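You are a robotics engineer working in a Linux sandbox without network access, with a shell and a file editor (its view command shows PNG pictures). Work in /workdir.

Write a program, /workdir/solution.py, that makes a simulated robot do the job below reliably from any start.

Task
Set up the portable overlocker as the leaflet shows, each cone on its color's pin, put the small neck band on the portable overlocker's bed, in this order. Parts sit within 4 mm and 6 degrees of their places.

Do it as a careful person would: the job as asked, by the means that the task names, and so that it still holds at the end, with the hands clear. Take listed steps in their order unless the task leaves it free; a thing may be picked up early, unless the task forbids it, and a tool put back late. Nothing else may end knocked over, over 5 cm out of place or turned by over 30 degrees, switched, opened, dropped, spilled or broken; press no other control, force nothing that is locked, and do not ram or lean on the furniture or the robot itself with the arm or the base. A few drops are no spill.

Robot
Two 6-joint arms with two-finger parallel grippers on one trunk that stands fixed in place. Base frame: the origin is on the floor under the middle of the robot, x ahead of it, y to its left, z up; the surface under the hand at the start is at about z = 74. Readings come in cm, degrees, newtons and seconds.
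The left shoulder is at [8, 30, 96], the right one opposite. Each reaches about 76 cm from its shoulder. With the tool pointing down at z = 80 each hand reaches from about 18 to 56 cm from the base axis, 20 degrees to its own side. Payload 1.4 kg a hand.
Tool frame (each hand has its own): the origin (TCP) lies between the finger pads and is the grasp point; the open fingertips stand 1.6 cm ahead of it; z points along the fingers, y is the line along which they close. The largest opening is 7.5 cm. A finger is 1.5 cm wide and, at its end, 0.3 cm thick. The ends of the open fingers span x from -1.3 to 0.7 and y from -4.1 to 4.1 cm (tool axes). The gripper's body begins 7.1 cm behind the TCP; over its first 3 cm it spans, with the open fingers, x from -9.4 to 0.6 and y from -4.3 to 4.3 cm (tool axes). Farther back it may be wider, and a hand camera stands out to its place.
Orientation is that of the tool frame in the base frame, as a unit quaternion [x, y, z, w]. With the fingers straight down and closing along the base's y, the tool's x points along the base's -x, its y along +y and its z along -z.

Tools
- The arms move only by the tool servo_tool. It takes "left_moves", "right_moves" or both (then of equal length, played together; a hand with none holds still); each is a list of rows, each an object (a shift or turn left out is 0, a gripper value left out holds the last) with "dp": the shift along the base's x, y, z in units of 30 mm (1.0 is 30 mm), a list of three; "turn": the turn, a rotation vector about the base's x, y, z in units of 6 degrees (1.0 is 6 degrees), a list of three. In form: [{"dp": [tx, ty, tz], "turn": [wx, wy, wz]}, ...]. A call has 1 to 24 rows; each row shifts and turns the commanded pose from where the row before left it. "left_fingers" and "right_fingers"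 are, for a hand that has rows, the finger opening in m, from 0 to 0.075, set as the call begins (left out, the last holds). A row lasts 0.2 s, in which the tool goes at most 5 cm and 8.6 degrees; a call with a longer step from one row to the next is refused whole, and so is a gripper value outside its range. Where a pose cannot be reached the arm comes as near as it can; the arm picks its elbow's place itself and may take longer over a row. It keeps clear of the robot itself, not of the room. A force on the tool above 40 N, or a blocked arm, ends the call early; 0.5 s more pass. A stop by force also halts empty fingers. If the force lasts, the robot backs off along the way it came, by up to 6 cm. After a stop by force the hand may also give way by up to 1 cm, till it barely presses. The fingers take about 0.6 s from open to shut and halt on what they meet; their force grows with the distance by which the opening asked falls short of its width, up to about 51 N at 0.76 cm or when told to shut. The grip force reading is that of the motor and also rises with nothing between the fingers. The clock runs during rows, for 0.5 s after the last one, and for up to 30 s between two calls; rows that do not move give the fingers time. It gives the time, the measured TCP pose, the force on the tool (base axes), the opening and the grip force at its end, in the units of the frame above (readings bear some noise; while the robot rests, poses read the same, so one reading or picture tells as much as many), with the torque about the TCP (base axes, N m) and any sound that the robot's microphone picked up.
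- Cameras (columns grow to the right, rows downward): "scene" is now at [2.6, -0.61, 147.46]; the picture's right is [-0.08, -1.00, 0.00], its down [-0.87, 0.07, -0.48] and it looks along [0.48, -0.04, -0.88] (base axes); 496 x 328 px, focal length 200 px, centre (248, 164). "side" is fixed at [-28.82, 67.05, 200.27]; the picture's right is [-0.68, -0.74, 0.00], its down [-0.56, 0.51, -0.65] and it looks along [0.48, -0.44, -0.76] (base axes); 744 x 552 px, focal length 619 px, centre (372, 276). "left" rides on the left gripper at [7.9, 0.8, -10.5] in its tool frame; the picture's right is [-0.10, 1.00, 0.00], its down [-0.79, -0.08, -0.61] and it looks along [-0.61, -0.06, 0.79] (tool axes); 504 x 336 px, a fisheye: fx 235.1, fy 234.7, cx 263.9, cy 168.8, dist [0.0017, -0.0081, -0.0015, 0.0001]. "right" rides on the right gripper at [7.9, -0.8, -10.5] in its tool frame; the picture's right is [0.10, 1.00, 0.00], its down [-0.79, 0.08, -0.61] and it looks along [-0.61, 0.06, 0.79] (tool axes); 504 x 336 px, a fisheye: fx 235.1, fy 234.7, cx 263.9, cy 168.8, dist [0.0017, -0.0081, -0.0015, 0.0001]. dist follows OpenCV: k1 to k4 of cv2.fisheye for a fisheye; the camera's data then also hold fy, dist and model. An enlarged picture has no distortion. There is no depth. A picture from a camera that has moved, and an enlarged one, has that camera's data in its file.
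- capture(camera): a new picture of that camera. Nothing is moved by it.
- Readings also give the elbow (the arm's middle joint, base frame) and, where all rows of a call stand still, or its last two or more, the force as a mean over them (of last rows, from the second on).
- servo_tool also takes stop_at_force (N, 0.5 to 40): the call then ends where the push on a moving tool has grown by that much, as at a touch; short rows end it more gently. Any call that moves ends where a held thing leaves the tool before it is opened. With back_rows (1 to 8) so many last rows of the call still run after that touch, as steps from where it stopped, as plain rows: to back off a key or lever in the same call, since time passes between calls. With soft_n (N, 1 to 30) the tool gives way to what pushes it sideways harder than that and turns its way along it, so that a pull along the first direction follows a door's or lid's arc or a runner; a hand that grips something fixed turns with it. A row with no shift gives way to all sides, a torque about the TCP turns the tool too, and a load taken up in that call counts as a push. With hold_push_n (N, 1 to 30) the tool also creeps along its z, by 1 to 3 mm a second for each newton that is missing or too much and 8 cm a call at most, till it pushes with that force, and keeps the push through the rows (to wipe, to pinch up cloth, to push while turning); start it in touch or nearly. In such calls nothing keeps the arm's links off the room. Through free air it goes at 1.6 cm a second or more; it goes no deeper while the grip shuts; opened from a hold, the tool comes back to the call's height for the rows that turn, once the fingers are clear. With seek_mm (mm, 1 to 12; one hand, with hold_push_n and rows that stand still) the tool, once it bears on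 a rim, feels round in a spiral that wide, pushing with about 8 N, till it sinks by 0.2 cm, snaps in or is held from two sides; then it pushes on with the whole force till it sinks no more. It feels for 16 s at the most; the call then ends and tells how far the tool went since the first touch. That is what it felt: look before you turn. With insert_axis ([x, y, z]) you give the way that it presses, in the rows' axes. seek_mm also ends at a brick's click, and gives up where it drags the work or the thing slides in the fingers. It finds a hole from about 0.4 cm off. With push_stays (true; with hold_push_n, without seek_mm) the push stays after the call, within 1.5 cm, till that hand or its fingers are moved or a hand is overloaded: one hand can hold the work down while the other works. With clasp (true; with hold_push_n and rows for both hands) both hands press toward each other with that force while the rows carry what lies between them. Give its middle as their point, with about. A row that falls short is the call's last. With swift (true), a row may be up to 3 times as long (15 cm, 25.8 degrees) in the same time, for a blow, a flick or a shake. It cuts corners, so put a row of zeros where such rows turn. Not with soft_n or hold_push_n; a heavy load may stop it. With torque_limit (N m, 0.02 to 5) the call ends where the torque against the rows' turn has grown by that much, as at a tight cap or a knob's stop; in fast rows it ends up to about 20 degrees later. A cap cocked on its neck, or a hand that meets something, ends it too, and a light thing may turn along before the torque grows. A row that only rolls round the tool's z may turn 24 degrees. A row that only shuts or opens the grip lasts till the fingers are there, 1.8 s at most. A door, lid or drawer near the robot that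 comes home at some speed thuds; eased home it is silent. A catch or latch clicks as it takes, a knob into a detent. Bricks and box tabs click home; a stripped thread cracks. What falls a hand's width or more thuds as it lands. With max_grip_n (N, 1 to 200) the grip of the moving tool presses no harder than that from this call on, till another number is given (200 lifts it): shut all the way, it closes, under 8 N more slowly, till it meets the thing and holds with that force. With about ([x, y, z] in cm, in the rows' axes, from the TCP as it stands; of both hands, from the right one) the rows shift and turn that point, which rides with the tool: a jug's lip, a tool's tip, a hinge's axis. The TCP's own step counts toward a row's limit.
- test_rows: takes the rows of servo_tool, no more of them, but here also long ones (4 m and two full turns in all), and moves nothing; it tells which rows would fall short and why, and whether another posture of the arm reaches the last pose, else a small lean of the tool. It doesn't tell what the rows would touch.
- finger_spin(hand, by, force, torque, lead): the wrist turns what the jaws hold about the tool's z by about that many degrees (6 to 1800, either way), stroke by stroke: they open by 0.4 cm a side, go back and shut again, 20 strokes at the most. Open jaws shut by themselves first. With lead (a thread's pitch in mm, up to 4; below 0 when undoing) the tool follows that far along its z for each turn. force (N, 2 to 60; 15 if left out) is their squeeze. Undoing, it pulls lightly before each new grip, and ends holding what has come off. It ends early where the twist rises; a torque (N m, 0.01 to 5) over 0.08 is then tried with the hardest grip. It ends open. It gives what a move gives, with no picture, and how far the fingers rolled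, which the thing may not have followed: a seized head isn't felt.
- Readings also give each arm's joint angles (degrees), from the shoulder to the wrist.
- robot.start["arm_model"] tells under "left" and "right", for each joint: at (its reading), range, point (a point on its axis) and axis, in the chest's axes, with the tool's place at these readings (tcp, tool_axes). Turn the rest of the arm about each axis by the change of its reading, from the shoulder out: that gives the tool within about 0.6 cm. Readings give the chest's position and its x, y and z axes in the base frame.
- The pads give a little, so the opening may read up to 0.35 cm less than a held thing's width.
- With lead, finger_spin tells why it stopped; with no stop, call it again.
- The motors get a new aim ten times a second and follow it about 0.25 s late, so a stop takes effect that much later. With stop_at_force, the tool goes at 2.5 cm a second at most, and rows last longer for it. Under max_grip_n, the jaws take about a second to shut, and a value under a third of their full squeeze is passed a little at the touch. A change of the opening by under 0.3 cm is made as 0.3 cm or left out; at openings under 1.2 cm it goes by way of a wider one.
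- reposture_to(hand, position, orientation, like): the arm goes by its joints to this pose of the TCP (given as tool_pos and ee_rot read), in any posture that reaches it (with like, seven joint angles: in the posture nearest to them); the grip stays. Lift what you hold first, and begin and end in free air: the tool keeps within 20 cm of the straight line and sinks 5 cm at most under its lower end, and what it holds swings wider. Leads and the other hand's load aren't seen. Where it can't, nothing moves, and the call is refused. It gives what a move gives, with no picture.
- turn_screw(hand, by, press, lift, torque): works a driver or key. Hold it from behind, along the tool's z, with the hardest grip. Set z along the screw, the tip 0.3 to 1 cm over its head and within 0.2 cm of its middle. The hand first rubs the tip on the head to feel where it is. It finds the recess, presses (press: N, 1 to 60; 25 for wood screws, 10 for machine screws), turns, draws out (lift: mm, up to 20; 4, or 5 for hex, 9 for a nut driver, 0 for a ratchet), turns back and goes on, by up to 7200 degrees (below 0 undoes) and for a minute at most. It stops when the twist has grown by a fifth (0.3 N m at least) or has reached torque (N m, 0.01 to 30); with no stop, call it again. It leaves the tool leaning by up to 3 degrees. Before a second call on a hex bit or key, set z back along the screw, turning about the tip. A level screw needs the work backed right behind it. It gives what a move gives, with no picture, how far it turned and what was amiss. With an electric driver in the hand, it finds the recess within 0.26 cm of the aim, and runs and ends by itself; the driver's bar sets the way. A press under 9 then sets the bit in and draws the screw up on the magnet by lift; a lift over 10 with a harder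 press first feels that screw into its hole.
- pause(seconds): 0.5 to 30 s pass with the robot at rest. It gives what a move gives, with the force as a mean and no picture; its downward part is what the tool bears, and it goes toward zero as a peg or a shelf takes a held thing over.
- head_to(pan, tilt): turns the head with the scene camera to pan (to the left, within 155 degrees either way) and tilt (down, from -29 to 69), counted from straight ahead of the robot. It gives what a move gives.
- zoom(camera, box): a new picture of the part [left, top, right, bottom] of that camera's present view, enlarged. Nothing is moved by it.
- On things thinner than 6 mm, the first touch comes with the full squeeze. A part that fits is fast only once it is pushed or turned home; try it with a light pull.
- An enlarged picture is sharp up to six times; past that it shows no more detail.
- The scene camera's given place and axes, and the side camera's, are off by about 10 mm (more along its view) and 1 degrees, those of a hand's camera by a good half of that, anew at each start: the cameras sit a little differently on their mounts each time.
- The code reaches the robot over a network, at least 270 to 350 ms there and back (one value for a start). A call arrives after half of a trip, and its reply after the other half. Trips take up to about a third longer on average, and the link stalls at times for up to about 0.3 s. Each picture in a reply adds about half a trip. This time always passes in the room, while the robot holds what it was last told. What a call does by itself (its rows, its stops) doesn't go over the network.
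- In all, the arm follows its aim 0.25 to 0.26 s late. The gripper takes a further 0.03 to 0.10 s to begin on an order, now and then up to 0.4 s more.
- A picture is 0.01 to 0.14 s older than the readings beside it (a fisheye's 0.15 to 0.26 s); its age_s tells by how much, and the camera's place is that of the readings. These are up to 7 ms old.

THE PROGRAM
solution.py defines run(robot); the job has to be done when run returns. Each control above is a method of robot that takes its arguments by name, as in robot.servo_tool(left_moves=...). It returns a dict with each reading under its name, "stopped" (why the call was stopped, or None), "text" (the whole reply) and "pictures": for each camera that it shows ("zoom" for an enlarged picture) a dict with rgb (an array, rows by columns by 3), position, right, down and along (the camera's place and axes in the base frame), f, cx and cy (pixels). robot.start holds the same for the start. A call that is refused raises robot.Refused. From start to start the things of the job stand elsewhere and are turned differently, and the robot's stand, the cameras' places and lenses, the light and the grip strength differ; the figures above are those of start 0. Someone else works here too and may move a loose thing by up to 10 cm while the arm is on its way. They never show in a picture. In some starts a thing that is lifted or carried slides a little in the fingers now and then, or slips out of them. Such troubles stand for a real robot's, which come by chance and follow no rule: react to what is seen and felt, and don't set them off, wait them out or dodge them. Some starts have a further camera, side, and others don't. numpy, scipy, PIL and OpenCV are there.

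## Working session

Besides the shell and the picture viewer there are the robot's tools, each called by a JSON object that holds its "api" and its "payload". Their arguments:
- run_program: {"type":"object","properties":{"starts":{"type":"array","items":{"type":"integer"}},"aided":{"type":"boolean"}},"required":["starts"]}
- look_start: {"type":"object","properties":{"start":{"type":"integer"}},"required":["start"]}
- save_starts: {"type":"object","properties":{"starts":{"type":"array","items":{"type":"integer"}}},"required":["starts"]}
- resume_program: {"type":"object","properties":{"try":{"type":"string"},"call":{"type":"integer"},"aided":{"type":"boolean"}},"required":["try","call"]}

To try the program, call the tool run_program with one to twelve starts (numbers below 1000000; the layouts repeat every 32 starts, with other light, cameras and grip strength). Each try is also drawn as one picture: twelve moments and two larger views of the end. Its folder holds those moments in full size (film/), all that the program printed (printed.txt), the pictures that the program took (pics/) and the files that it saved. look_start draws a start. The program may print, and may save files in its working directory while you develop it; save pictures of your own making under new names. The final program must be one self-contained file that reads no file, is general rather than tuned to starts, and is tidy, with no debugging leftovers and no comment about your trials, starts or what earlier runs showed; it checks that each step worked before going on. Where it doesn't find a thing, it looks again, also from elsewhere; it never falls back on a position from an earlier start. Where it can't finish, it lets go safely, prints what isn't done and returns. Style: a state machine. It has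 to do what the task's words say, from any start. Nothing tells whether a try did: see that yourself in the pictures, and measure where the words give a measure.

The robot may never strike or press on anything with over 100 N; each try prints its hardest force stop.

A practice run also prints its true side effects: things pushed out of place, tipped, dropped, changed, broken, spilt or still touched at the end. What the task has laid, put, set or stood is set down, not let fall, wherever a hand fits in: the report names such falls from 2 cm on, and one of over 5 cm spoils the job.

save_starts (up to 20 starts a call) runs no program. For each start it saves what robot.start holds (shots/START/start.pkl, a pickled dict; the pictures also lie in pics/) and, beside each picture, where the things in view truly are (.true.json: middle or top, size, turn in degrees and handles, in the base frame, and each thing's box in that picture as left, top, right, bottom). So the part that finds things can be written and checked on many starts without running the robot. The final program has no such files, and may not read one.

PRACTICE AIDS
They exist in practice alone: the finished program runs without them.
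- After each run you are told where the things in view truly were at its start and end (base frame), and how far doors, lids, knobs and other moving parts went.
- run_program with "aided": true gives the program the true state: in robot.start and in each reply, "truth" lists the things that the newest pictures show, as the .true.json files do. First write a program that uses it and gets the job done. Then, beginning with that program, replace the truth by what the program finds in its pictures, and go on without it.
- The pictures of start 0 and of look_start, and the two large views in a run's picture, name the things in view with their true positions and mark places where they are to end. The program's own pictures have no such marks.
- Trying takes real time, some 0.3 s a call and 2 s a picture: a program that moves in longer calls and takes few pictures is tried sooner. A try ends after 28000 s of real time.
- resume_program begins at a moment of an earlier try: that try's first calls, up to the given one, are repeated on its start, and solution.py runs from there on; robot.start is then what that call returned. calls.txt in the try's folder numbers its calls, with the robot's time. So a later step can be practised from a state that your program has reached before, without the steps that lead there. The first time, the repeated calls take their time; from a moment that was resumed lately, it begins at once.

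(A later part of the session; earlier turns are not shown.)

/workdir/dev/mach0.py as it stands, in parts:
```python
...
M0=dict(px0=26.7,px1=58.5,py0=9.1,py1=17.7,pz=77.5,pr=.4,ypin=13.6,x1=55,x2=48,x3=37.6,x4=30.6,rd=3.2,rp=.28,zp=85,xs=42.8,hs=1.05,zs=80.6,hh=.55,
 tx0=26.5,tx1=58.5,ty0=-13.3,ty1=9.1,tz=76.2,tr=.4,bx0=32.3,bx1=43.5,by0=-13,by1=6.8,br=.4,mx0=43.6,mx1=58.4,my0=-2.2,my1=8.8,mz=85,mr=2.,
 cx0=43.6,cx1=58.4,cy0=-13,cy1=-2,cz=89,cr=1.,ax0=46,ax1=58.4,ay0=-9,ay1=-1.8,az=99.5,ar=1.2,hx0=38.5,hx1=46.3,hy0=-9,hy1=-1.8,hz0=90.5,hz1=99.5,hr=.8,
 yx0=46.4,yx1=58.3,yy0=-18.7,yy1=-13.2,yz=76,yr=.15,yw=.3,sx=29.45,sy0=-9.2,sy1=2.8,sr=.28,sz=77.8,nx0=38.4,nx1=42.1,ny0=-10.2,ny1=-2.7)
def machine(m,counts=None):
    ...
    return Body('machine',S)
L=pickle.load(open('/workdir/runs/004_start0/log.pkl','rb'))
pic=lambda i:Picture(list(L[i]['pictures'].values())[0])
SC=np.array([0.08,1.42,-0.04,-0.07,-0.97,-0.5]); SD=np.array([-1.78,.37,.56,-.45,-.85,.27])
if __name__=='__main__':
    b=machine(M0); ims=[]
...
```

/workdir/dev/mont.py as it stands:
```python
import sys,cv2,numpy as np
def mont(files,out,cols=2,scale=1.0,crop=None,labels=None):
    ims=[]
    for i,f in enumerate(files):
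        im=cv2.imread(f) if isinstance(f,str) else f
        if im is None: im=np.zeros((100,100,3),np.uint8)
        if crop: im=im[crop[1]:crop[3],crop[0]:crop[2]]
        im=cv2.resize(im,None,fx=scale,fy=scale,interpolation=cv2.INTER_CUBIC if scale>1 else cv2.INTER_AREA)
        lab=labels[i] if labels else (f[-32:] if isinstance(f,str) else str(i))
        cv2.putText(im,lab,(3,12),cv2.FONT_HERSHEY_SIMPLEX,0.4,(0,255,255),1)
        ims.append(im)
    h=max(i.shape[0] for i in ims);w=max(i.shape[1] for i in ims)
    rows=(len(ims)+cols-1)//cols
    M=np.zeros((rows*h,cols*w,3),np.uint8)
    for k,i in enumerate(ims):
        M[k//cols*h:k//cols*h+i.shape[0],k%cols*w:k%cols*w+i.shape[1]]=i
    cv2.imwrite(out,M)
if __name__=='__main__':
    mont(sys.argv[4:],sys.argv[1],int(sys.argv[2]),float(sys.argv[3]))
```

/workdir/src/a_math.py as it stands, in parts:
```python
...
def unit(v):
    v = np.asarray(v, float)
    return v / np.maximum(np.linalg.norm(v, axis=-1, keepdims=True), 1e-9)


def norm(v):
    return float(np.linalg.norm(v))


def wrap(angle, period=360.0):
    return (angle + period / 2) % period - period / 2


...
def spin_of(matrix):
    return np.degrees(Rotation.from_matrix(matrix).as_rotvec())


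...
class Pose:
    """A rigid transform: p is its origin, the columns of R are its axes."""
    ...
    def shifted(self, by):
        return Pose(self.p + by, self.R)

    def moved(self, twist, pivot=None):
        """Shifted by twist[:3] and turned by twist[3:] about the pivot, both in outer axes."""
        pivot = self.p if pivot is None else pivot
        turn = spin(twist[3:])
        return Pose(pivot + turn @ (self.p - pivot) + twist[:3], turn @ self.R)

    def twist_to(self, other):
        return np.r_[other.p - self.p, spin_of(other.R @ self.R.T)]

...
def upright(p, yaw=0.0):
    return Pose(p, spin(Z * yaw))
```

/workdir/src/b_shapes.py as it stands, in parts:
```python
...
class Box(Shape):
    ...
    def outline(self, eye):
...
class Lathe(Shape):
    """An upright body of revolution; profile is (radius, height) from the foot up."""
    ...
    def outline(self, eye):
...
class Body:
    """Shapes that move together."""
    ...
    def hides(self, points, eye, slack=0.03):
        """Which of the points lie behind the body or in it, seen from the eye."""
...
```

```bash
cd /workdir; cat > src/c_vision.py <<'E'


# --------------------------------------------------------------------------- pictures

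CONE_COLOURS = ('blue', 'green', 'red', 'yellow')
COLOUR_NAMES = CONE_COLOURS + ('teal', 'white', 'grey', 'dark', 'metal', 'board')
HUES = {  # hue, its half range and the least saturation
    'blue': (218, 18, 0.36), 'green': (137, 20, 0.28), 'red': (356, 12, 0.36), 'yellow': (52, 11, 0.52),
    'teal': (178, 19, 0.22), 'board': (25, 7, 0.36)}


def ramp(value, zero, one):
    return np.clip((value - zero) / (one - zero), 0, 1)


class Picture:
    """A camera picture with its place in the room and its white-balanced colour classes."""

    def __init__(self, data, white):
        self.rgb = np.asarray(data['rgb'])
        self.f = np.array([data['f'], data.get('fy', data['f'])], float)
        self.c = np.array([data['cx'], data['cy']], float) - 0.5
        self.dist = data.get('dist')
        u, _, v = np.linalg.svd(np.array([data['right'], data['down'], data['along']], float).T)
        self.given = self.pose = Pose(data['position'], u @ v)
        self.image = cv2.GaussianBlur(self.rgb.astype(np.float32), (0, 0), 0.6)
        self.free = np.ones(self.rgb.shape[:2], np.uint8)
        self.free[:2], self.free[-2:], self.free[:, :2], self.free[:, -2:] = 0, 0, 0, 0
        if self.dist is not None:
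            rows, columns = np.indices(self.free.shape)
            self.free[np.hypot(columns - self.c[0], rows - self.c[1]) > 1.06 * self.f[0]] = 0
        self.balance(white)

    def balance(self, white):
        """White is the colour that a well-lit white surface has in this camera."""
        self.white = np.asarray(white, np.float32)
        hsv = cv2.cvtColor((self.image + 2) / self.white, cv2.COLOR_RGB2HSV)
        self.hue, self.saturation, self.value = cv2.split(hsv)
        self.classes = {}

    def colour(self, name, blur=0.0):
        """How much each pixel looks like the colour, from 0 to 1."""
        if (name, blur) not in self.classes:
            if blur:
                share = cv2.GaussianBlur(self.colour(name), (0, 0), blur)
            elif name in HUES:
                hue, spread, least = HUES[name]
                share = (ramp(np.abs(wrap(self.hue - hue)), spread + 4, spread - 4)
                         * ramp(self.saturation, least - 0.07, least + 0.07) * ramp(self.value, 0.1, 0.2))
            elif name == 'white':
                share = ramp(self.saturation, 0.3, 0.16) * ramp(self.value, 0.4, 0.65)
            elif name == 'grey':
                cold = ramp(np.abs(wrap(self.hue - 215)), 70, 40)
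                share = (ramp(self.saturation - 0.14 * cold, 0.26, 0.14) * ramp(self.value, 0.14, 0.24)
                         * ramp(self.value - 0.2 * cold * ramp(self.saturation, 0.02, 0.08), 0.9, 0.75))
            elif name == 'dark':
                share = ramp(self.value, 0.5, 0.28) * ramp(self.saturation * self.value, 0.2, 0.1)
            else:
                share = np.full_like(self.hue, 0.5)
            self.classes[name, blur] = share.astype(np.float32)
        return self.classes[name, blur]

    def bend(self, angle):
        k, square = self.dist, angle * angle
        return 1 + square * (k[0] + square * (k[1] + square * (k[2] + square * k[3])))

    def project(self, points):
        local = self.pose.local(points)
        if self.dist is None:
            return local[..., :2] / np.maximum(local[..., 2:], 0.05) * self.f + self.c
        radius = np.maximum(np.hypot(local[..., 0], local[..., 1]), 1e-9)
        angle = np.minimum(np.arctan2(radius, local[..., 2]), 1.6)
        return local[..., :2] * (angle * self.bend(angle) / radius)[..., None] * self.f + self.c

    def rays(self, pixels):
        flat = (np.asarray(pixels, float) - self.c) / self.f
        if self.dist is None:
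            return unit(np.concatenate([flat, np.ones_like(flat[..., :1])], -1)) @ self.pose.R.T
        angle = radius = np.maximum(np.linalg.norm(flat, axis=-1, keepdims=True), 1e-9)
        for _ in range(4):
            angle = radius / self.bend(angle)
        return np.concatenate([flat / radius * np.sin(angle), np.cos(angle)], -1) @ self.pose.R.T

    def on_level(self, pixels, z):
        """Where the pixels' rays meet the level plane at height z."""
        rays = self.rays(pixels)
        return self.pose.p + rays * ((z - self.pose.p[2]) / np.minimum(rays[..., 2:], -1e-3))

    @staticmethod
    def sample(image, pixels):
        pixels = np.clip(pixels, -9, 9999).astype(np.float32)
        flat = pixels.reshape(-1, 1, 2) if pixels.ndim != 3 else pixels
        return cv2.remap(image, flat, None, cv2.INTER_LINEAR).reshape(pixels.shape[:-1] + image.shape[2:])

    def shows(self, pixels):
        return self.sample(self.free, pixels) > 0 if len(pixels) else np.zeros(0, bool)

    def cover(self, points, margin):
        """Rules out the part of the picture that the convex solid round these points hides."""
        points = points[self.pose.local(points)[:, 2] > 0.5]
        if len(points) > 2:
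            hull = cv2.convexHull(np.clip(self.project(points), -4000, 4000).round().astype(np.int32))
            cv2.fillConvexPoly(self.free, hull, 0)
            cv2.polylines(self.free, [hull], True, 0, max(int(2 * margin), 1))


# --------------------------------------------------------------------------- fitting models to pictures

class Edges:
    """The outline samples of a body that a picture should show."""

    def __init__(self, picture, body, others, pivot):
        eye = picture.pose.p
        rows, colours = body.outline(eye)
        keep = np.flatnonzero(rows[:, 9])
        keep = keep[picture.shows(picture.project(rows[keep, :3]))]
        for blocker in [body] + list(others):
            if len(keep):
                keep = keep[~blocker.hides(rows[keep, :3] + 0.04 * rows[keep, 6:9], eye)]
        self.picture, self.index, self.colours = picture, keep, colours[keep]
        self.points, self.weights, self.crease = rows[keep, :3], np.abs(rows[keep, 9]), rows[keep, 9] < 0
        self.pixels = picture.project(self.points)
        slopes = np.stack([picture.project(self.points + 0.01 * a) - self.pixels for a in np.eye(3)], -1) / 0.01
        along = unit(np.einsum('nij,nj->ni', slopes, rows[keep, 3:6]))
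        across = along[:, ::-1] * [1, -1]
        self.normals = across * np.where(np.einsum('ni,nij,nj->n', across, slopes, rows[keep, 6:9]) < 0, -1, 1)[:, None]
        turns = np.radians(np.cross((self.points - pivot)[:, None], slopes))
        self.motion = np.concatenate([slopes, turns], -1)
        self.motion_across = np.einsum('ni,nij->nj', self.normals, self.motion)

    def __len__(self):
        return len(self.index)

    def shares(self, pixels, blur=0.0, chosen=None):
        """How much each sample's pixels look like the colour that should lie within it."""
        colours = self.colours if chosen is None else self.colours[chosen]
        result = np.zeros(pixels.shape[:2], np.float32)
        for k in np.unique(colours):
            result[colours == k] = Picture.sample(self.picture.colour(COLOUR_NAMES[k], blur), pixels[colours == k])
        return result

    def contrast(self, twists, width):
        """For each twist of the body: how well its colour lies within the outline and not outside."""
        chosen = np.flatnonzero(~self.crease)
        chosen = chosen[::len(chosen) // 350 + 1]
        if not len(chosen):
            return np.zeros(len(twists))
        pixels = self.pixels[chosen, None] + (self.motion[chosen] @ twists.T).transpose(0, 2, 1)
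        step, blur = width * self.normals[chosen, None], round(0.6 * width)
        difference = self.shares(pixels - step, blur, chosen) - self.shares(pixels + step, blur, chosen)
        return self.weights[chosen] @ (difference * self.picture.shows(pixels)) * len(self) / len(chosen)

    def measure(self, reach):
        """Each sample's offset to the best edge within reach pixels, and how clear that edge is."""
        offsets = np.arange(-reach - 2.5, reach + 2.6, 0.5)
        pixels = self.pixels[:, None] + offsets[None, :, None] * self.normals[:, None]
        along = (self.normals[:, ::-1] * [1, -1])[:, None]
        profile = sum(Picture.sample(self.picture.image, pixels + k * along) for k in (-0.8, 0, 0.8)) / 3
        slope = np.linalg.norm(profile[:, 6:-4] - profile[:, 4:-6], axis=2) / self.picture.white.mean()
        before, after = np.roll(slope, 1, axis=1), np.roll(slope, -1, axis=1)
        share = self.shares(pixels)
        fitting = (0.12 + 0.88 * share[:, 1:-9]) * (1 - 0.7 * share[:, 9:-1] * share[:, 1:-9])
        fitting[self.crease] = 0.6
        clear = ((slope > before) & (slope >= after)) * ramp(slope, 0.015, 0.13) * fitting
        clear[:, [0, -1]] = 0
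        offsets = offsets[5:-5]
        rows, best = np.arange(len(self)), (clear * np.exp(-0.7 * (offsets / reach) ** 2)).argmax(1)
        a, b, c = before[rows, best], slope[rows, best], after[rows, best]
        return offsets[best] + np.clip(0.25 * (a - c) / np.minimum(a - 2 * b + c, -1e-9), -0.3, 0.3), clear[rows, best]


class Fit:
    """A body's fitted pose, the information that the pictures gave on it, and how much outline agreed."""

    def __init__(self, pose, information, agreed, expected):
        self.pose, self.information, self.agreed = pose, information, agreed
        self.quality = agreed / max(expected, 1.0)


def spread(shift, turn):
    """Covariance of a twist from its standard deviations (one number or three each)."""
    return np.diag(np.r_[np.broadcast_to(shift, 3), np.broadcast_to(turn, 3)] ** 2)


def search_pose(body, pictures, covariance, others, pivot):
    """Annealed random search for the twist under which the body's colours fill its outline."""
    generator, root = np.random.default_rng(0), np.linalg.cholesky(covariance)
    best, pose = np.zeros(6), body.pose
    for scale in (1.4, 0.8, 0.45, 0.25, 0.14, 0.08):
        here = pivot + (root @ best)[:3]
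        views = [v for v in (Edges(p, body.at(pose), others, here) for p in pictures) if len(v)]
        if not views:
            break
        steps = np.vstack([np.zeros(6), scale * generator.standard_normal((700, 6))])
        blurs = [scale * np.median(np.linalg.norm(v.motion_across @ root, axis=1)) for v in views]
        scores = sum(v.contrast(steps @ root.T, np.clip(0.45 * b, 1.5, 7)) for v, b in zip(views, blurs))
        scores = scores - 0.004 * sum(v.weights.sum() for v in views) * ((best + steps) ** 2).sum(1)
        best = best + steps[np.argsort(-scores)[:4]].mean(0)
        pose = body.pose.moved(root @ best, pivot)
        if max(blurs) < 1.5:
            break
    return pose


def fit_pose(body, pictures, covariance, others=(), pivot=None, search=True):
    """Fits the body's outline to the pictures; its present pose and the covariance are the prior."""
    pivot = body.pose.p if pivot is None else pivot
    anchor, prior = body.pose.local(pivot), np.linalg.inv(covariance)
    pose = search_pose(body, pictures, covariance, others, pivot) if search else body.pose
    information, agreed, expected = np.zeros((6, 6)), 0.0, 0.0
    for reach in (6, 4, 3, 2):
        here = pose(anchor)
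        views = [v for v in (Edges(p, body.at(pose), others, here) for p in pictures) if len(v)]
        if not views:
            return Fit(body.pose, np.zeros((6, 6)), 0.0, 0.0)
        offsets, clear = (np.concatenate(x) for x in zip(*(v.measure(reach) for v in views)))
        motion, weights = np.vstack([v.motion_across for v in views]), np.concatenate([v.weights for v in views])
        away = np.r_[here - pivot, spin_of(pose.R @ body.pose.R.T)]
        step = np.zeros(6)
        for tolerance in np.linspace(0.6, 0.3, 4) * reach:
            trust = weights * clear / (1 + ((offsets - motion @ step) / tolerance) ** 2) ** 2
            information = (motion.T * trust) @ motion / EDGE_NOISE ** 2
            step = np.linalg.solve(information + prior, (motion.T * trust) @ offsets / EDGE_NOISE ** 2 - prior @ away)
        pose = pose.moved(step, here)
        near = np.abs(offsets - motion @ step) < 1.3
        agreed, expected = float(weights @ (near * ramp(clear, 0.1, 0.3))), float(weights.sum())
    return Fit(pose, information, agreed, expected)


EDGE_NOISE = 1.0  # pixels; more than one sample's scatter, since neighbours err together
E
cat > dev/lib.py <<'E'
import glob,os
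for f in sorted(glob.glob('/workdir/src/[a-e]_*.py')): exec(compile(open(f).read(),f,'exec'))
import pickle,sys,time,json
sys.path.insert(0,'/workdir/dev')
from mont import mont
np.set_printoptions(suppress=True,precision=2,linewidth=170)
def draw(pic,bodies,scale=1,others=(),gamma=1,shade=True):
    im=(255*(pic.rgb[...,::-1]/255.)**gamma).astype(np.uint8)
    if shade: im[pic.free==0,1]+=25
    im=cv2.resize(im,None,fx=scale,fy=scale,interpolation=cv2.INTER_CUBIC)
    for b in bodies:
        e=Edges(pic,b,[o for o in bodies if o is not b]+list(others),b.pose.p)
        for u,w in zip(e.pixels,e.crease):
            cv2.circle(im,tuple(np.round(((u+.5)*scale-.5)*8).astype(int)),7,(255,255,0) if w else (255,0,255),-1,cv2.LINE_AA,3)
    return im
def load(f): return pickle.load(open(f,'rb'))
def first(d): return list(d['pictures'].values())[0]
def toolpose(d,h): return Pose(d[h+'_tool_pos'],Rotation.from_quat(d[h+'_ee_rot']).as_matrix())
E
cat > tmp/t.py <<'E'
exec(open('/workdir/dev/lib.py').read())
L=load('runs/005_start0/log.pkl')
ims=[]
for d in L:
    if d['tag']=='grip':
        p=Picture(first(d),[200]*3); im=(255*(p.rgb[...,::-1]/255.)**.6).astype(np.uint8); T=toolpose(d,'left')
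        def ln(a,b,c):
            u=p.project(T(np.array([a,b],float))).astype(int); cv2.line(im,tuple(u[0]),tuple(u[1]),c,1)
        for z in(1.6,0,-7.1,-10.1,-16.6):
            ln([0,-4,z],[0,4,z],(0,255,0)); ln([-9.4,0,z],[0,0,z],(0,0,255))
        ln([0,0,1.6],[0,0,-16.6],(255,0,0)); ln([0,0,-10.5],[7.9,.8,-10.5],(0,255,255))
        ims.append(im)
mont(ims,'tmp/m1.png',3,1.2)
ims=[cv2.resize((255*(first(d)['rgb'][120:,110:440,::-1]/255.)**.6).astype(np.uint8),None,fx=1.8,fy=1.8,interpolation=cv2.INTER_CUBIC) for d in L if d['tag']=='fing']
mont(ims[:3]+ims[4:7],'tmp/m2.png',3)
E
python3 tmp/t.py
```

```text
(no output)
```

View /workdir/tmp/m1.png

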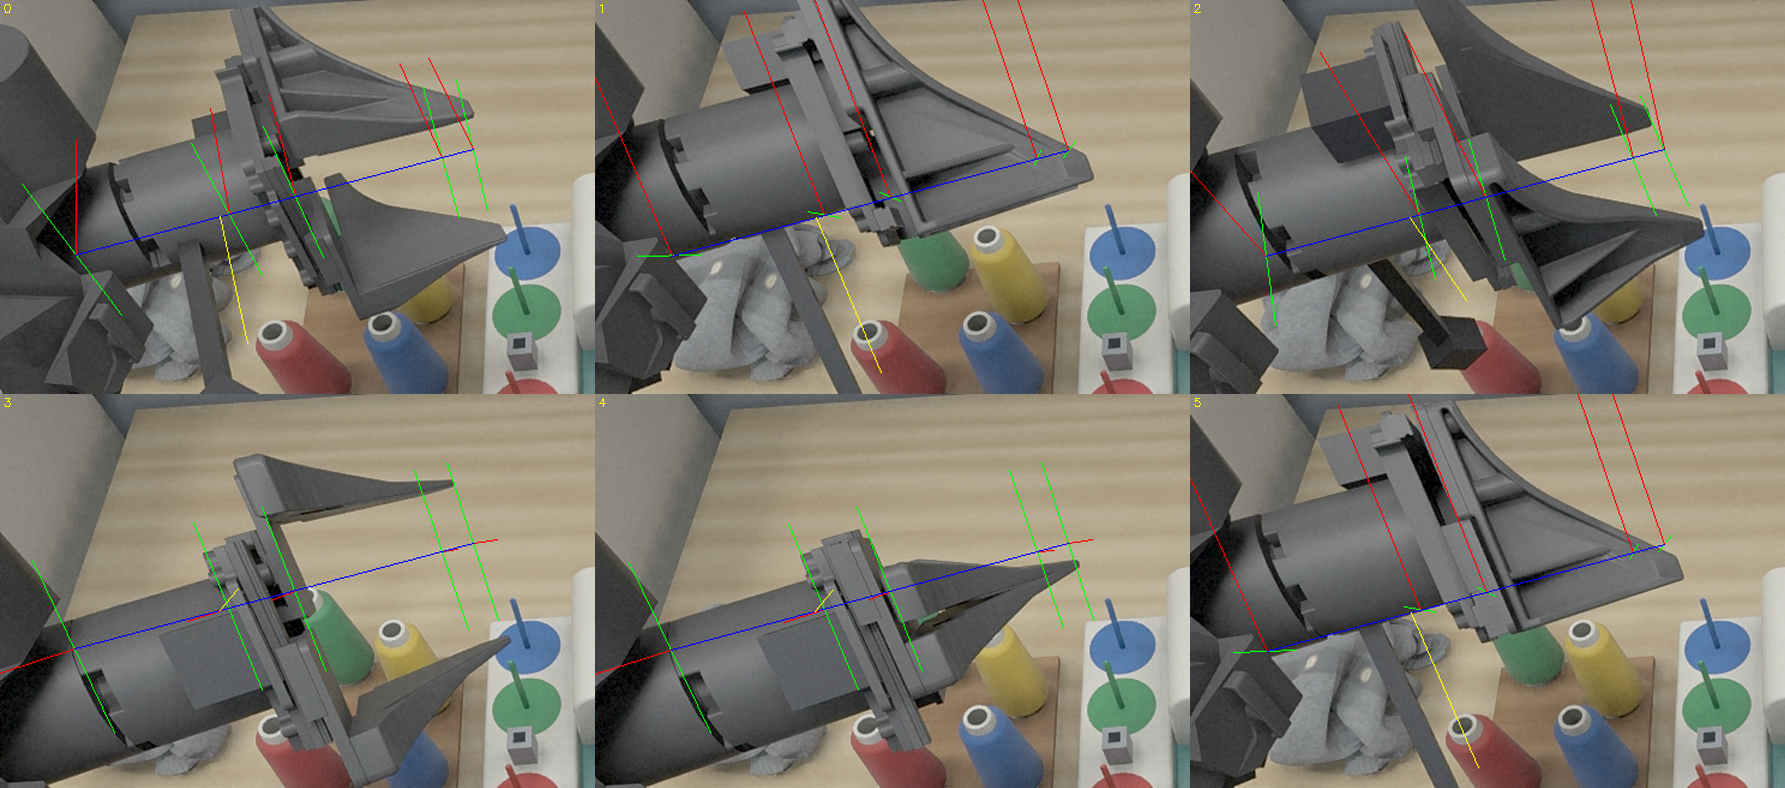

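View /workdir/tmp/m2.png

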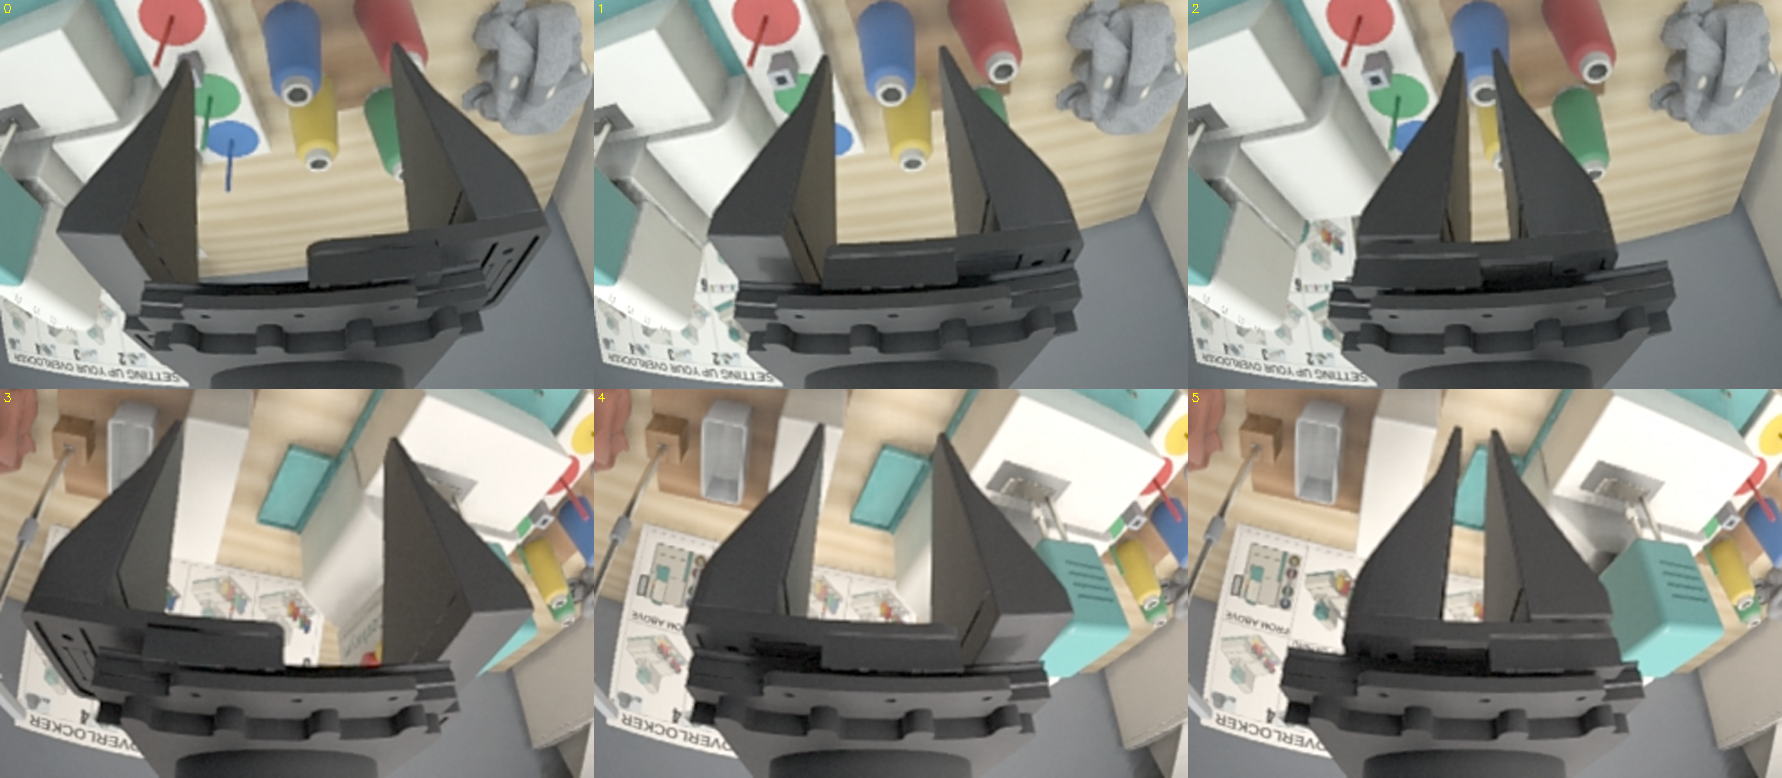

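```bash
cd /workdir; cat > dev/grip0.py <<'E'
def finger_hulls(opening):
    out=[]
    prof=[(1.6,-.5,0,.25),(-1.5,-2.4,0,.8),(-4,-4.8,0,1.8),(-6,-8.6,.1,2.7),(-8,-8.6,.1,2.7)]
    for s in(1,-1):
        for a,b in zip(prof,prof[1:]):
            out.append(np.array([(x,s*(opening/2+y),z) for z,xb,y0,y1 in(a,b) for x in(xb,.6) for y in(y0,y1)]))
    w=max(4.4,opening/2+1)
    out.append(np.array([(x,y,z) for x in(-9,.6) for y in(-w,w) for z in(-6.7,-9.9)]))
    out.append(np.array([(x,y,z) for x in(-7,-1.4) for y in(-3,3) for z in(-9,-16)]))
    return out
def cover_gripper(pic,tool,opening,margin):
    for c in finger_hulls(opening):
        mid=(c[:,None]+c[None])/2
        pic.cover(tool(mid.reshape(-1,3)),margin)
E
cat > dev/ba1.py <<'E'
exec(open('/workdir/dev/lib.py').read()); exec(open('/workdir/dev/grip0.py').read())
src=open('/workdir/dev/mach0.py').read(); exec(src[src.index('M0='):src.index('L=pickle')])
M=dict(M0); M.update(cz=86.5,cy0=-12.3,by0=-12.6,mx1=59.3,ax1=59.3,cx1=59.3,tx1=59.3,hx1=46.8,ax0=46.8,yx0=47)
def stuff(L,off):
    out=[]; seen=set()
    for d in L:
        for t in d['truth'] or []:
            if 'size' in t and 'centre' in t and t['name'] in('thread cone','cone holder','bed extension','trim catcher'):
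                k=tuple(t['centre'])
                if k in seen: continue
                seen.add(k); s=np.array(t['size'])/2
                if t['name']=='thread cone': sh=Lathe(0,0,[(2.9,-5.65),(2,4.6),(1.2,5.65)],'white')
                else: sh=Box((-s[0],s[0]),(-s[1],s[1]),(-s[2],s[2]),colour='white')
                out.append(Body('o',[sh],upright(np.array(k)-off,t['yaw'])))
    return out
if __name__=='__main__':
    b=machine(M); V=[]; ims=[]
    for st in(0,3,8,9,10,13):
        L=load(f'runs/005_start{st}/log.pkl'); bed=[t for t in L[0]['truth'] if 'top' in t][0]['top']; off=np.array([bed[0]-31.7,bed[1]+3.3,0])
        oth=stuff(L,off); W={}
        sc=[Picture(first(d),[200]*3) for d in L if d['tag'] in('scene_machine','scene_near','scene_far','scene_tray')]
        for p in sc: p.given=p.pose=p.given.shifted(-off)
        t=time.time(); f=fit_pose(b,sc[:1],spread(1.5,1.5),oth,np.array([40,0,78.])); f=fit_pose(b.at(f.pose),sc,spread(.3,.3),oth,np.array([40,0,78.]))
        for p in sc: p.pose=f.pose.inv()@p.given
        print(st,'scene',sc[0].given.twist_to(sc[0].pose),round(f.quality,2),round(time.time()-t,2)); V.append((st,'scene',None,sc,oth))
        for i,d in enumerate(L):
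            if d['tag']!='view': continue
            h=list(d['pictures'])[0]; p=Picture(first(d),W.get(h,[200]*3)); p.given=p.pose=p.given.shifted(-off); T=toolpose(d,h).shifted(-off)
            cover_gripper(p,T,7.5,12)
            f=fit_pose(b,[p],spread(.8,3),oth,T.p); f=fit_pose(b.at(f.pose),[p],spread(.4,1),oth,T.p)
            p.pose=f.pose.inv()@p.given
            if st in(0,3): print(i,h,T.twist_to(f.pose.inv()@T),round(f.quality,2),int(f.agreed))
            if st==0 and i%3==0: ims.append(draw(p,[b],1.2,oth))
            if f.quality>.5: V.append((st,h,d,[p],oth))
    mont(ims[:9],'tmp/m1.png',3)
    for v in V:
        for p in v[3]: p.classes={}
    pickle.dump([(v[0],v[1],v[2] and {k:x for k,x in v[2].items() if k!='pictures'},[(dict(rgb=p.rgb,f=p.f[0],fy=p.f[1],cx=p.c[0]+.5,cy=p.c[1]+.5,dist=p.dist,position=p.given.p,right=p.given.R[:,0],down=p.given.R[:,1],along=p.given.R[:,2]),p.pose.p,p.pose.R,p.free) for p in v[3]]) for v in V],open('tmp/V.pkl','wb')); print(len(V))
E
time python3 dev/ba1.py
```

```text
Still running in the background as job /tmp/bash_jobs.1000/ce1861fc1a95 (pid 1498).
```

View /workdir/tmp/m1.png

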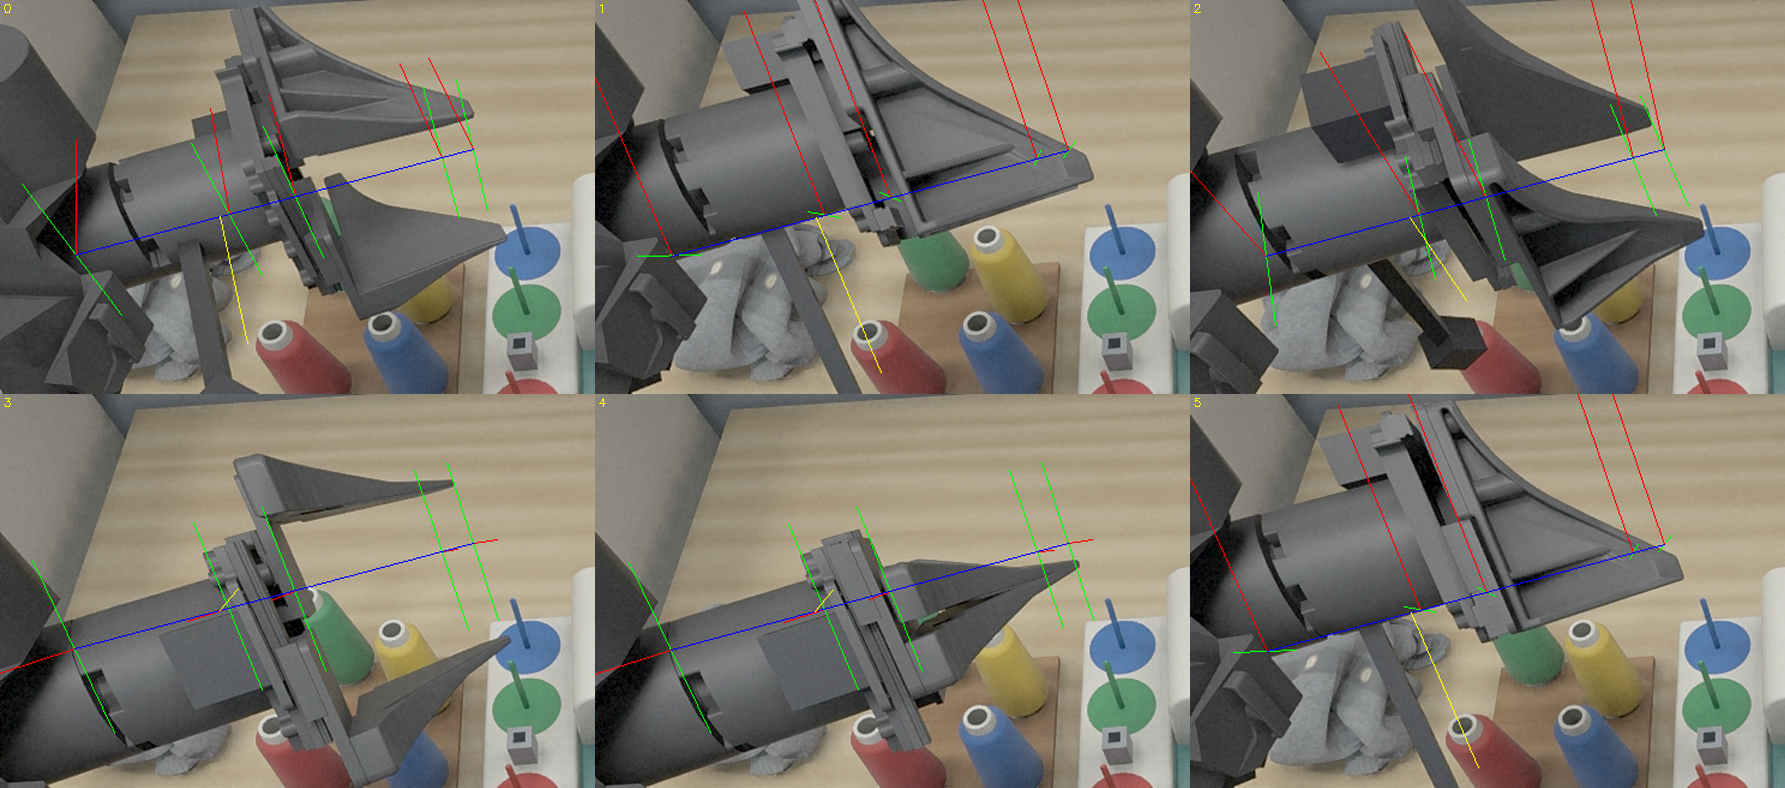

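```bash
cat /tmp/bash_jobs.1000/ce1861fc1a95/stdout /tmp/bash_jobs.1000/ce1861fc1a95/stderr | head -20; free -m; ps aux --sort=-%mem | head -4 | cut -c1-160
```

```text
               total        used        free      shared  buff/cache   available
Mem:            3984        3898          86          13          30          86
Swap:              0           0           0
USER       PID %CPU %MEM    VSZ   RSS TTY      STAT START   TIME COMMAND
root         1  0.4  0.3  64792 12900 ?        S<Ll 16:37   0:09 /process_api --firecracker-init --addr 0.0.0.0:2024 --max-ws-buffer-size 32768 --block-local-co
```

```bash
kill -- -$(cat /tmp/bash_jobs.1000/ce1861fc1a95/pid); sleep 2; cd /workdir; 
sed -i '1a import resource; resource.setrlimit(resource.RLIMIT_AS,(3000<<20,3000<<20)); os.environ["OPENBLAS_NUM_THREADS"]="1"' dev/lib.py
python3 - <<'E'
s=open('dev/ba1.py').read()
s=s.replace("V.append((st,'scene',None,sc,oth))","V.append(pack(st,'scene',None,sc))").replace("V.append((st,h,d,[p],oth))","V.append(pack(st,h,d,[p]))")
s=s[:s.index("    for v in V:\n        for p in v[3]: p.classes")]+"    pickle.dump(V,open('tmp/V.pkl','wb')); print(len(V))\n"
s=s.replace("if __name__","""def pack(st,h,d,ps): return (st,h,d and {k:x for k,x in d.items() if k!='pictures'},[(dict(rgb=p.rgb,f=p.f[0],fy=p.f[1],cx=p.c[0]+.5,cy=p.c[1]+.5,dist=p.dist,position=p.given.p,right=p.given.R[:,0],down=p.given.R[:,1],along=p.given.R[:,2]),p.pose.p,p.pose.R,p.free) for p in ps])
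if __name__""")
open('dev/ba1.py','w').write(s)
E
time timeout 500 python3 dev/ba1.py
```

```text
0 scene [ 0.08  1.18 -1.18  0.06 -1.38 -0.49] 0.59 0.41
24 left [-1.12 -0.09  1.04  0.51 -3.25  0.64] 0.85 359
26 left [-1.09  0.27  1.01 -0.01 -2.77  0.87] 0.84 422
28 left [-0.75  0.73  0.72  0.2  -2.94  0.85] 0.85 410
30 left [-1.14 -0.69  1.26  0.61 -2.93  0.33] 0.87 380
32 left [-1.81 -1.47  0.72 -1.55 -2.99  0.6 ] 0.79 360
34 left [-1.82 -1.26  0.86 -1.27 -2.96  0.84] 0.81 363
36 left [-1.01 -1.1   0.84  0.19 -3.66  0.43] 0.8 373
38 left [-0.64  0.92  0.69  0.64 -2.6   0.29] 0.85 435
40 left [-0.76  0.31  0.96  0.5  -2.75  0.49] 0.78 392
42 left [-0.67  0.2   0.83  0.62 -2.41  0.15] 0.84 380
44 left [-1.21  0.14  1.06  0.96 -2.68  0.34] 0.82 446
46 left [-1.25 -0.37  0.25 -0.71 -3.77  0.98] 0.76 353
48 left [-1.28 -0.46  1.12  0.56 -3.09  0.37] 0.8 381
50 left [-1.45 -0.82  0.92 -0.52 -3.09  0.62] 0.82 364
79 right [-0.83  0.47  0.75  0.46 -2.85  3.32] 0.69 246
81 right [-0.87  0.29  0.68  0.67 -2.69  3.32] 0.66 303
83 right [-0.62 -0.22  1.16 -1.24 -4.92  2.72] 0.71 235
85 right [-1.02  0.51  1.02 -0.54 -3.28  2.92] 0.71 268
87 right [-0.28  0.83  1.03  0.96 -3.06  2.88] 0.66 208
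89 right [-0.22  0.36  1.26  0.2  -4.94  2.83] 0.76 265
91 right [-0.54  0.28  1.57 -0.97 -4.62  2.79] 0.66 197
93 right [-0.14  0.89  0.97  1.31 -3.51  3.42] 0.65 175
95 right [ 0.44 -0.5   0.07  0.86 -4.67  2.85] 0.67 178
97 right [-0.1   0.69  1.07  1.17 -3.85  3.34] 0.67 197
99 right [-0.69  0.41  0.93  0.16 -2.62  3.01] 0.67 184
101 right [-1.13  0.3   1.19 -0.54 -5.01  1.53] 0.63 186
103 right [-0.82  0.33  0.59  1.36 -3.05  3.77] 0.67 301
105 right [-0.1   0.91  0.71  1.43 -2.43  2.93] 0.72 257
3 scene [ 0.43  0.79 -0.78 -1.03 -1.61 -0.57] 0.62 0.44
24 left [ 0.8  -0.57 -0.26  1.6  -4.76  0.01] 0.86 357
26 left [ 0.43 -1.39  0.15 -0.01 -4.71  0.53] 0.85 413
28 left [ 0.48 -1.38  0.35  0.31 -4.61  0.69] 0.86 406
30 left [ 0.77 -0.72  0.11  1.61 -4.47 -0.15] 0.82 372
32 left [ 0.22 -0.9   0.64 -0.79 -4.2   0.65] 0.77 331
34 left [ 0.28 -0.89  0.65 -0.42 -4.24  0.97] 0.75 308
36 left [ 0.66 -0.46 -0.14  1.76 -4.51 -0.08] 0.74 346
38 left [ 0.41 -1.29  0.15  1.18 -4.37  0.18] 0.81 386
40 left [ 0.65 -0.56  0.63  0.19 -4.36  0.94] 0.76 384
42 left [ 0.79 -0.6   0.22  1.84 -4.6   0.38] 0.84 452
44 left [ 0.56 -1.5  -0.58 -0.01 -5.15  0.52] 0.76 353
46 left [ 0.49 -0.43 -0.24  1.71 -5.11  0.01] 0.77 364
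48 left [ 0.56 -0.9   0.09  0.45 -4.54  0.26] 0.8 363
50 left [ 0.74 -0.94  0.17  1.04 -4.55  0.35] 0.83 405
63 right [ 0.15  0.64 -0.78 -1.26 -1.1  -1.59] 0.66 297
65 right [-0.48  0.93 -0.6  -1.13  0.07 -2.79] 0.53 145
67 right [-0.63  0.97 -0.47 -1.36  0.67 -2.01] 0.77 246
69 right [-0.35  0.81 -0.71 -1.64 -1.03 -1.97] 0.66 146
71 right [-0.57  1.06 -0.54 -1.11  0.34 -2.68] 0.66 226
73 right [-0.17  0.96 -0.53 -1.45 -0.5  -2.08] 0.7 265
75 right [-0.16  0.81 -0.62 -1.94 -0.73 -2.14] 0.72 280
77 right [-0.62  0.7  -0.53 -1.79 -0.45 -1.69] 0.74 207
79 right [-0.62  0.99 -0.64 -1.48  0.05 -2.12] 0.71 152
81 right [-0.43  0.71 -0.61 -1.84  0.48 -2.09] 0.73 262
83 right [-0.86  0.76 -0.24 -1.54  0.93 -1.69] 0.62 177
85 right [-0.81  0.48 -0.47 -1.78 -0.24 -1.61] 0.74 200
87 right [-0.84 -0.74 -1.    0.09  0.83 -0.88] 0.58 160
89 right [-0.77  0.58 -0.48 -1.8   0.07 -1.5 ] 0.7 198
8 scene [ 0.54  1.31 -1.79  0.17 -0.62 -0.47] 0.61 0.41
9 scene [-0.63  0.47 -0.84 -0.97 -0.32 -0.37] 0.6 0.39
10 scene [-0.43  0.26  0.25 -0.14  0.53 -0.5 ] 0.62 0.4
13 scene [ 0.03  0.21 -1.99  0.15 -0.8   0.39] 0.6 0.43
174
real	0m34.386s
user	0m34.265s
sys	0m0.722s
```

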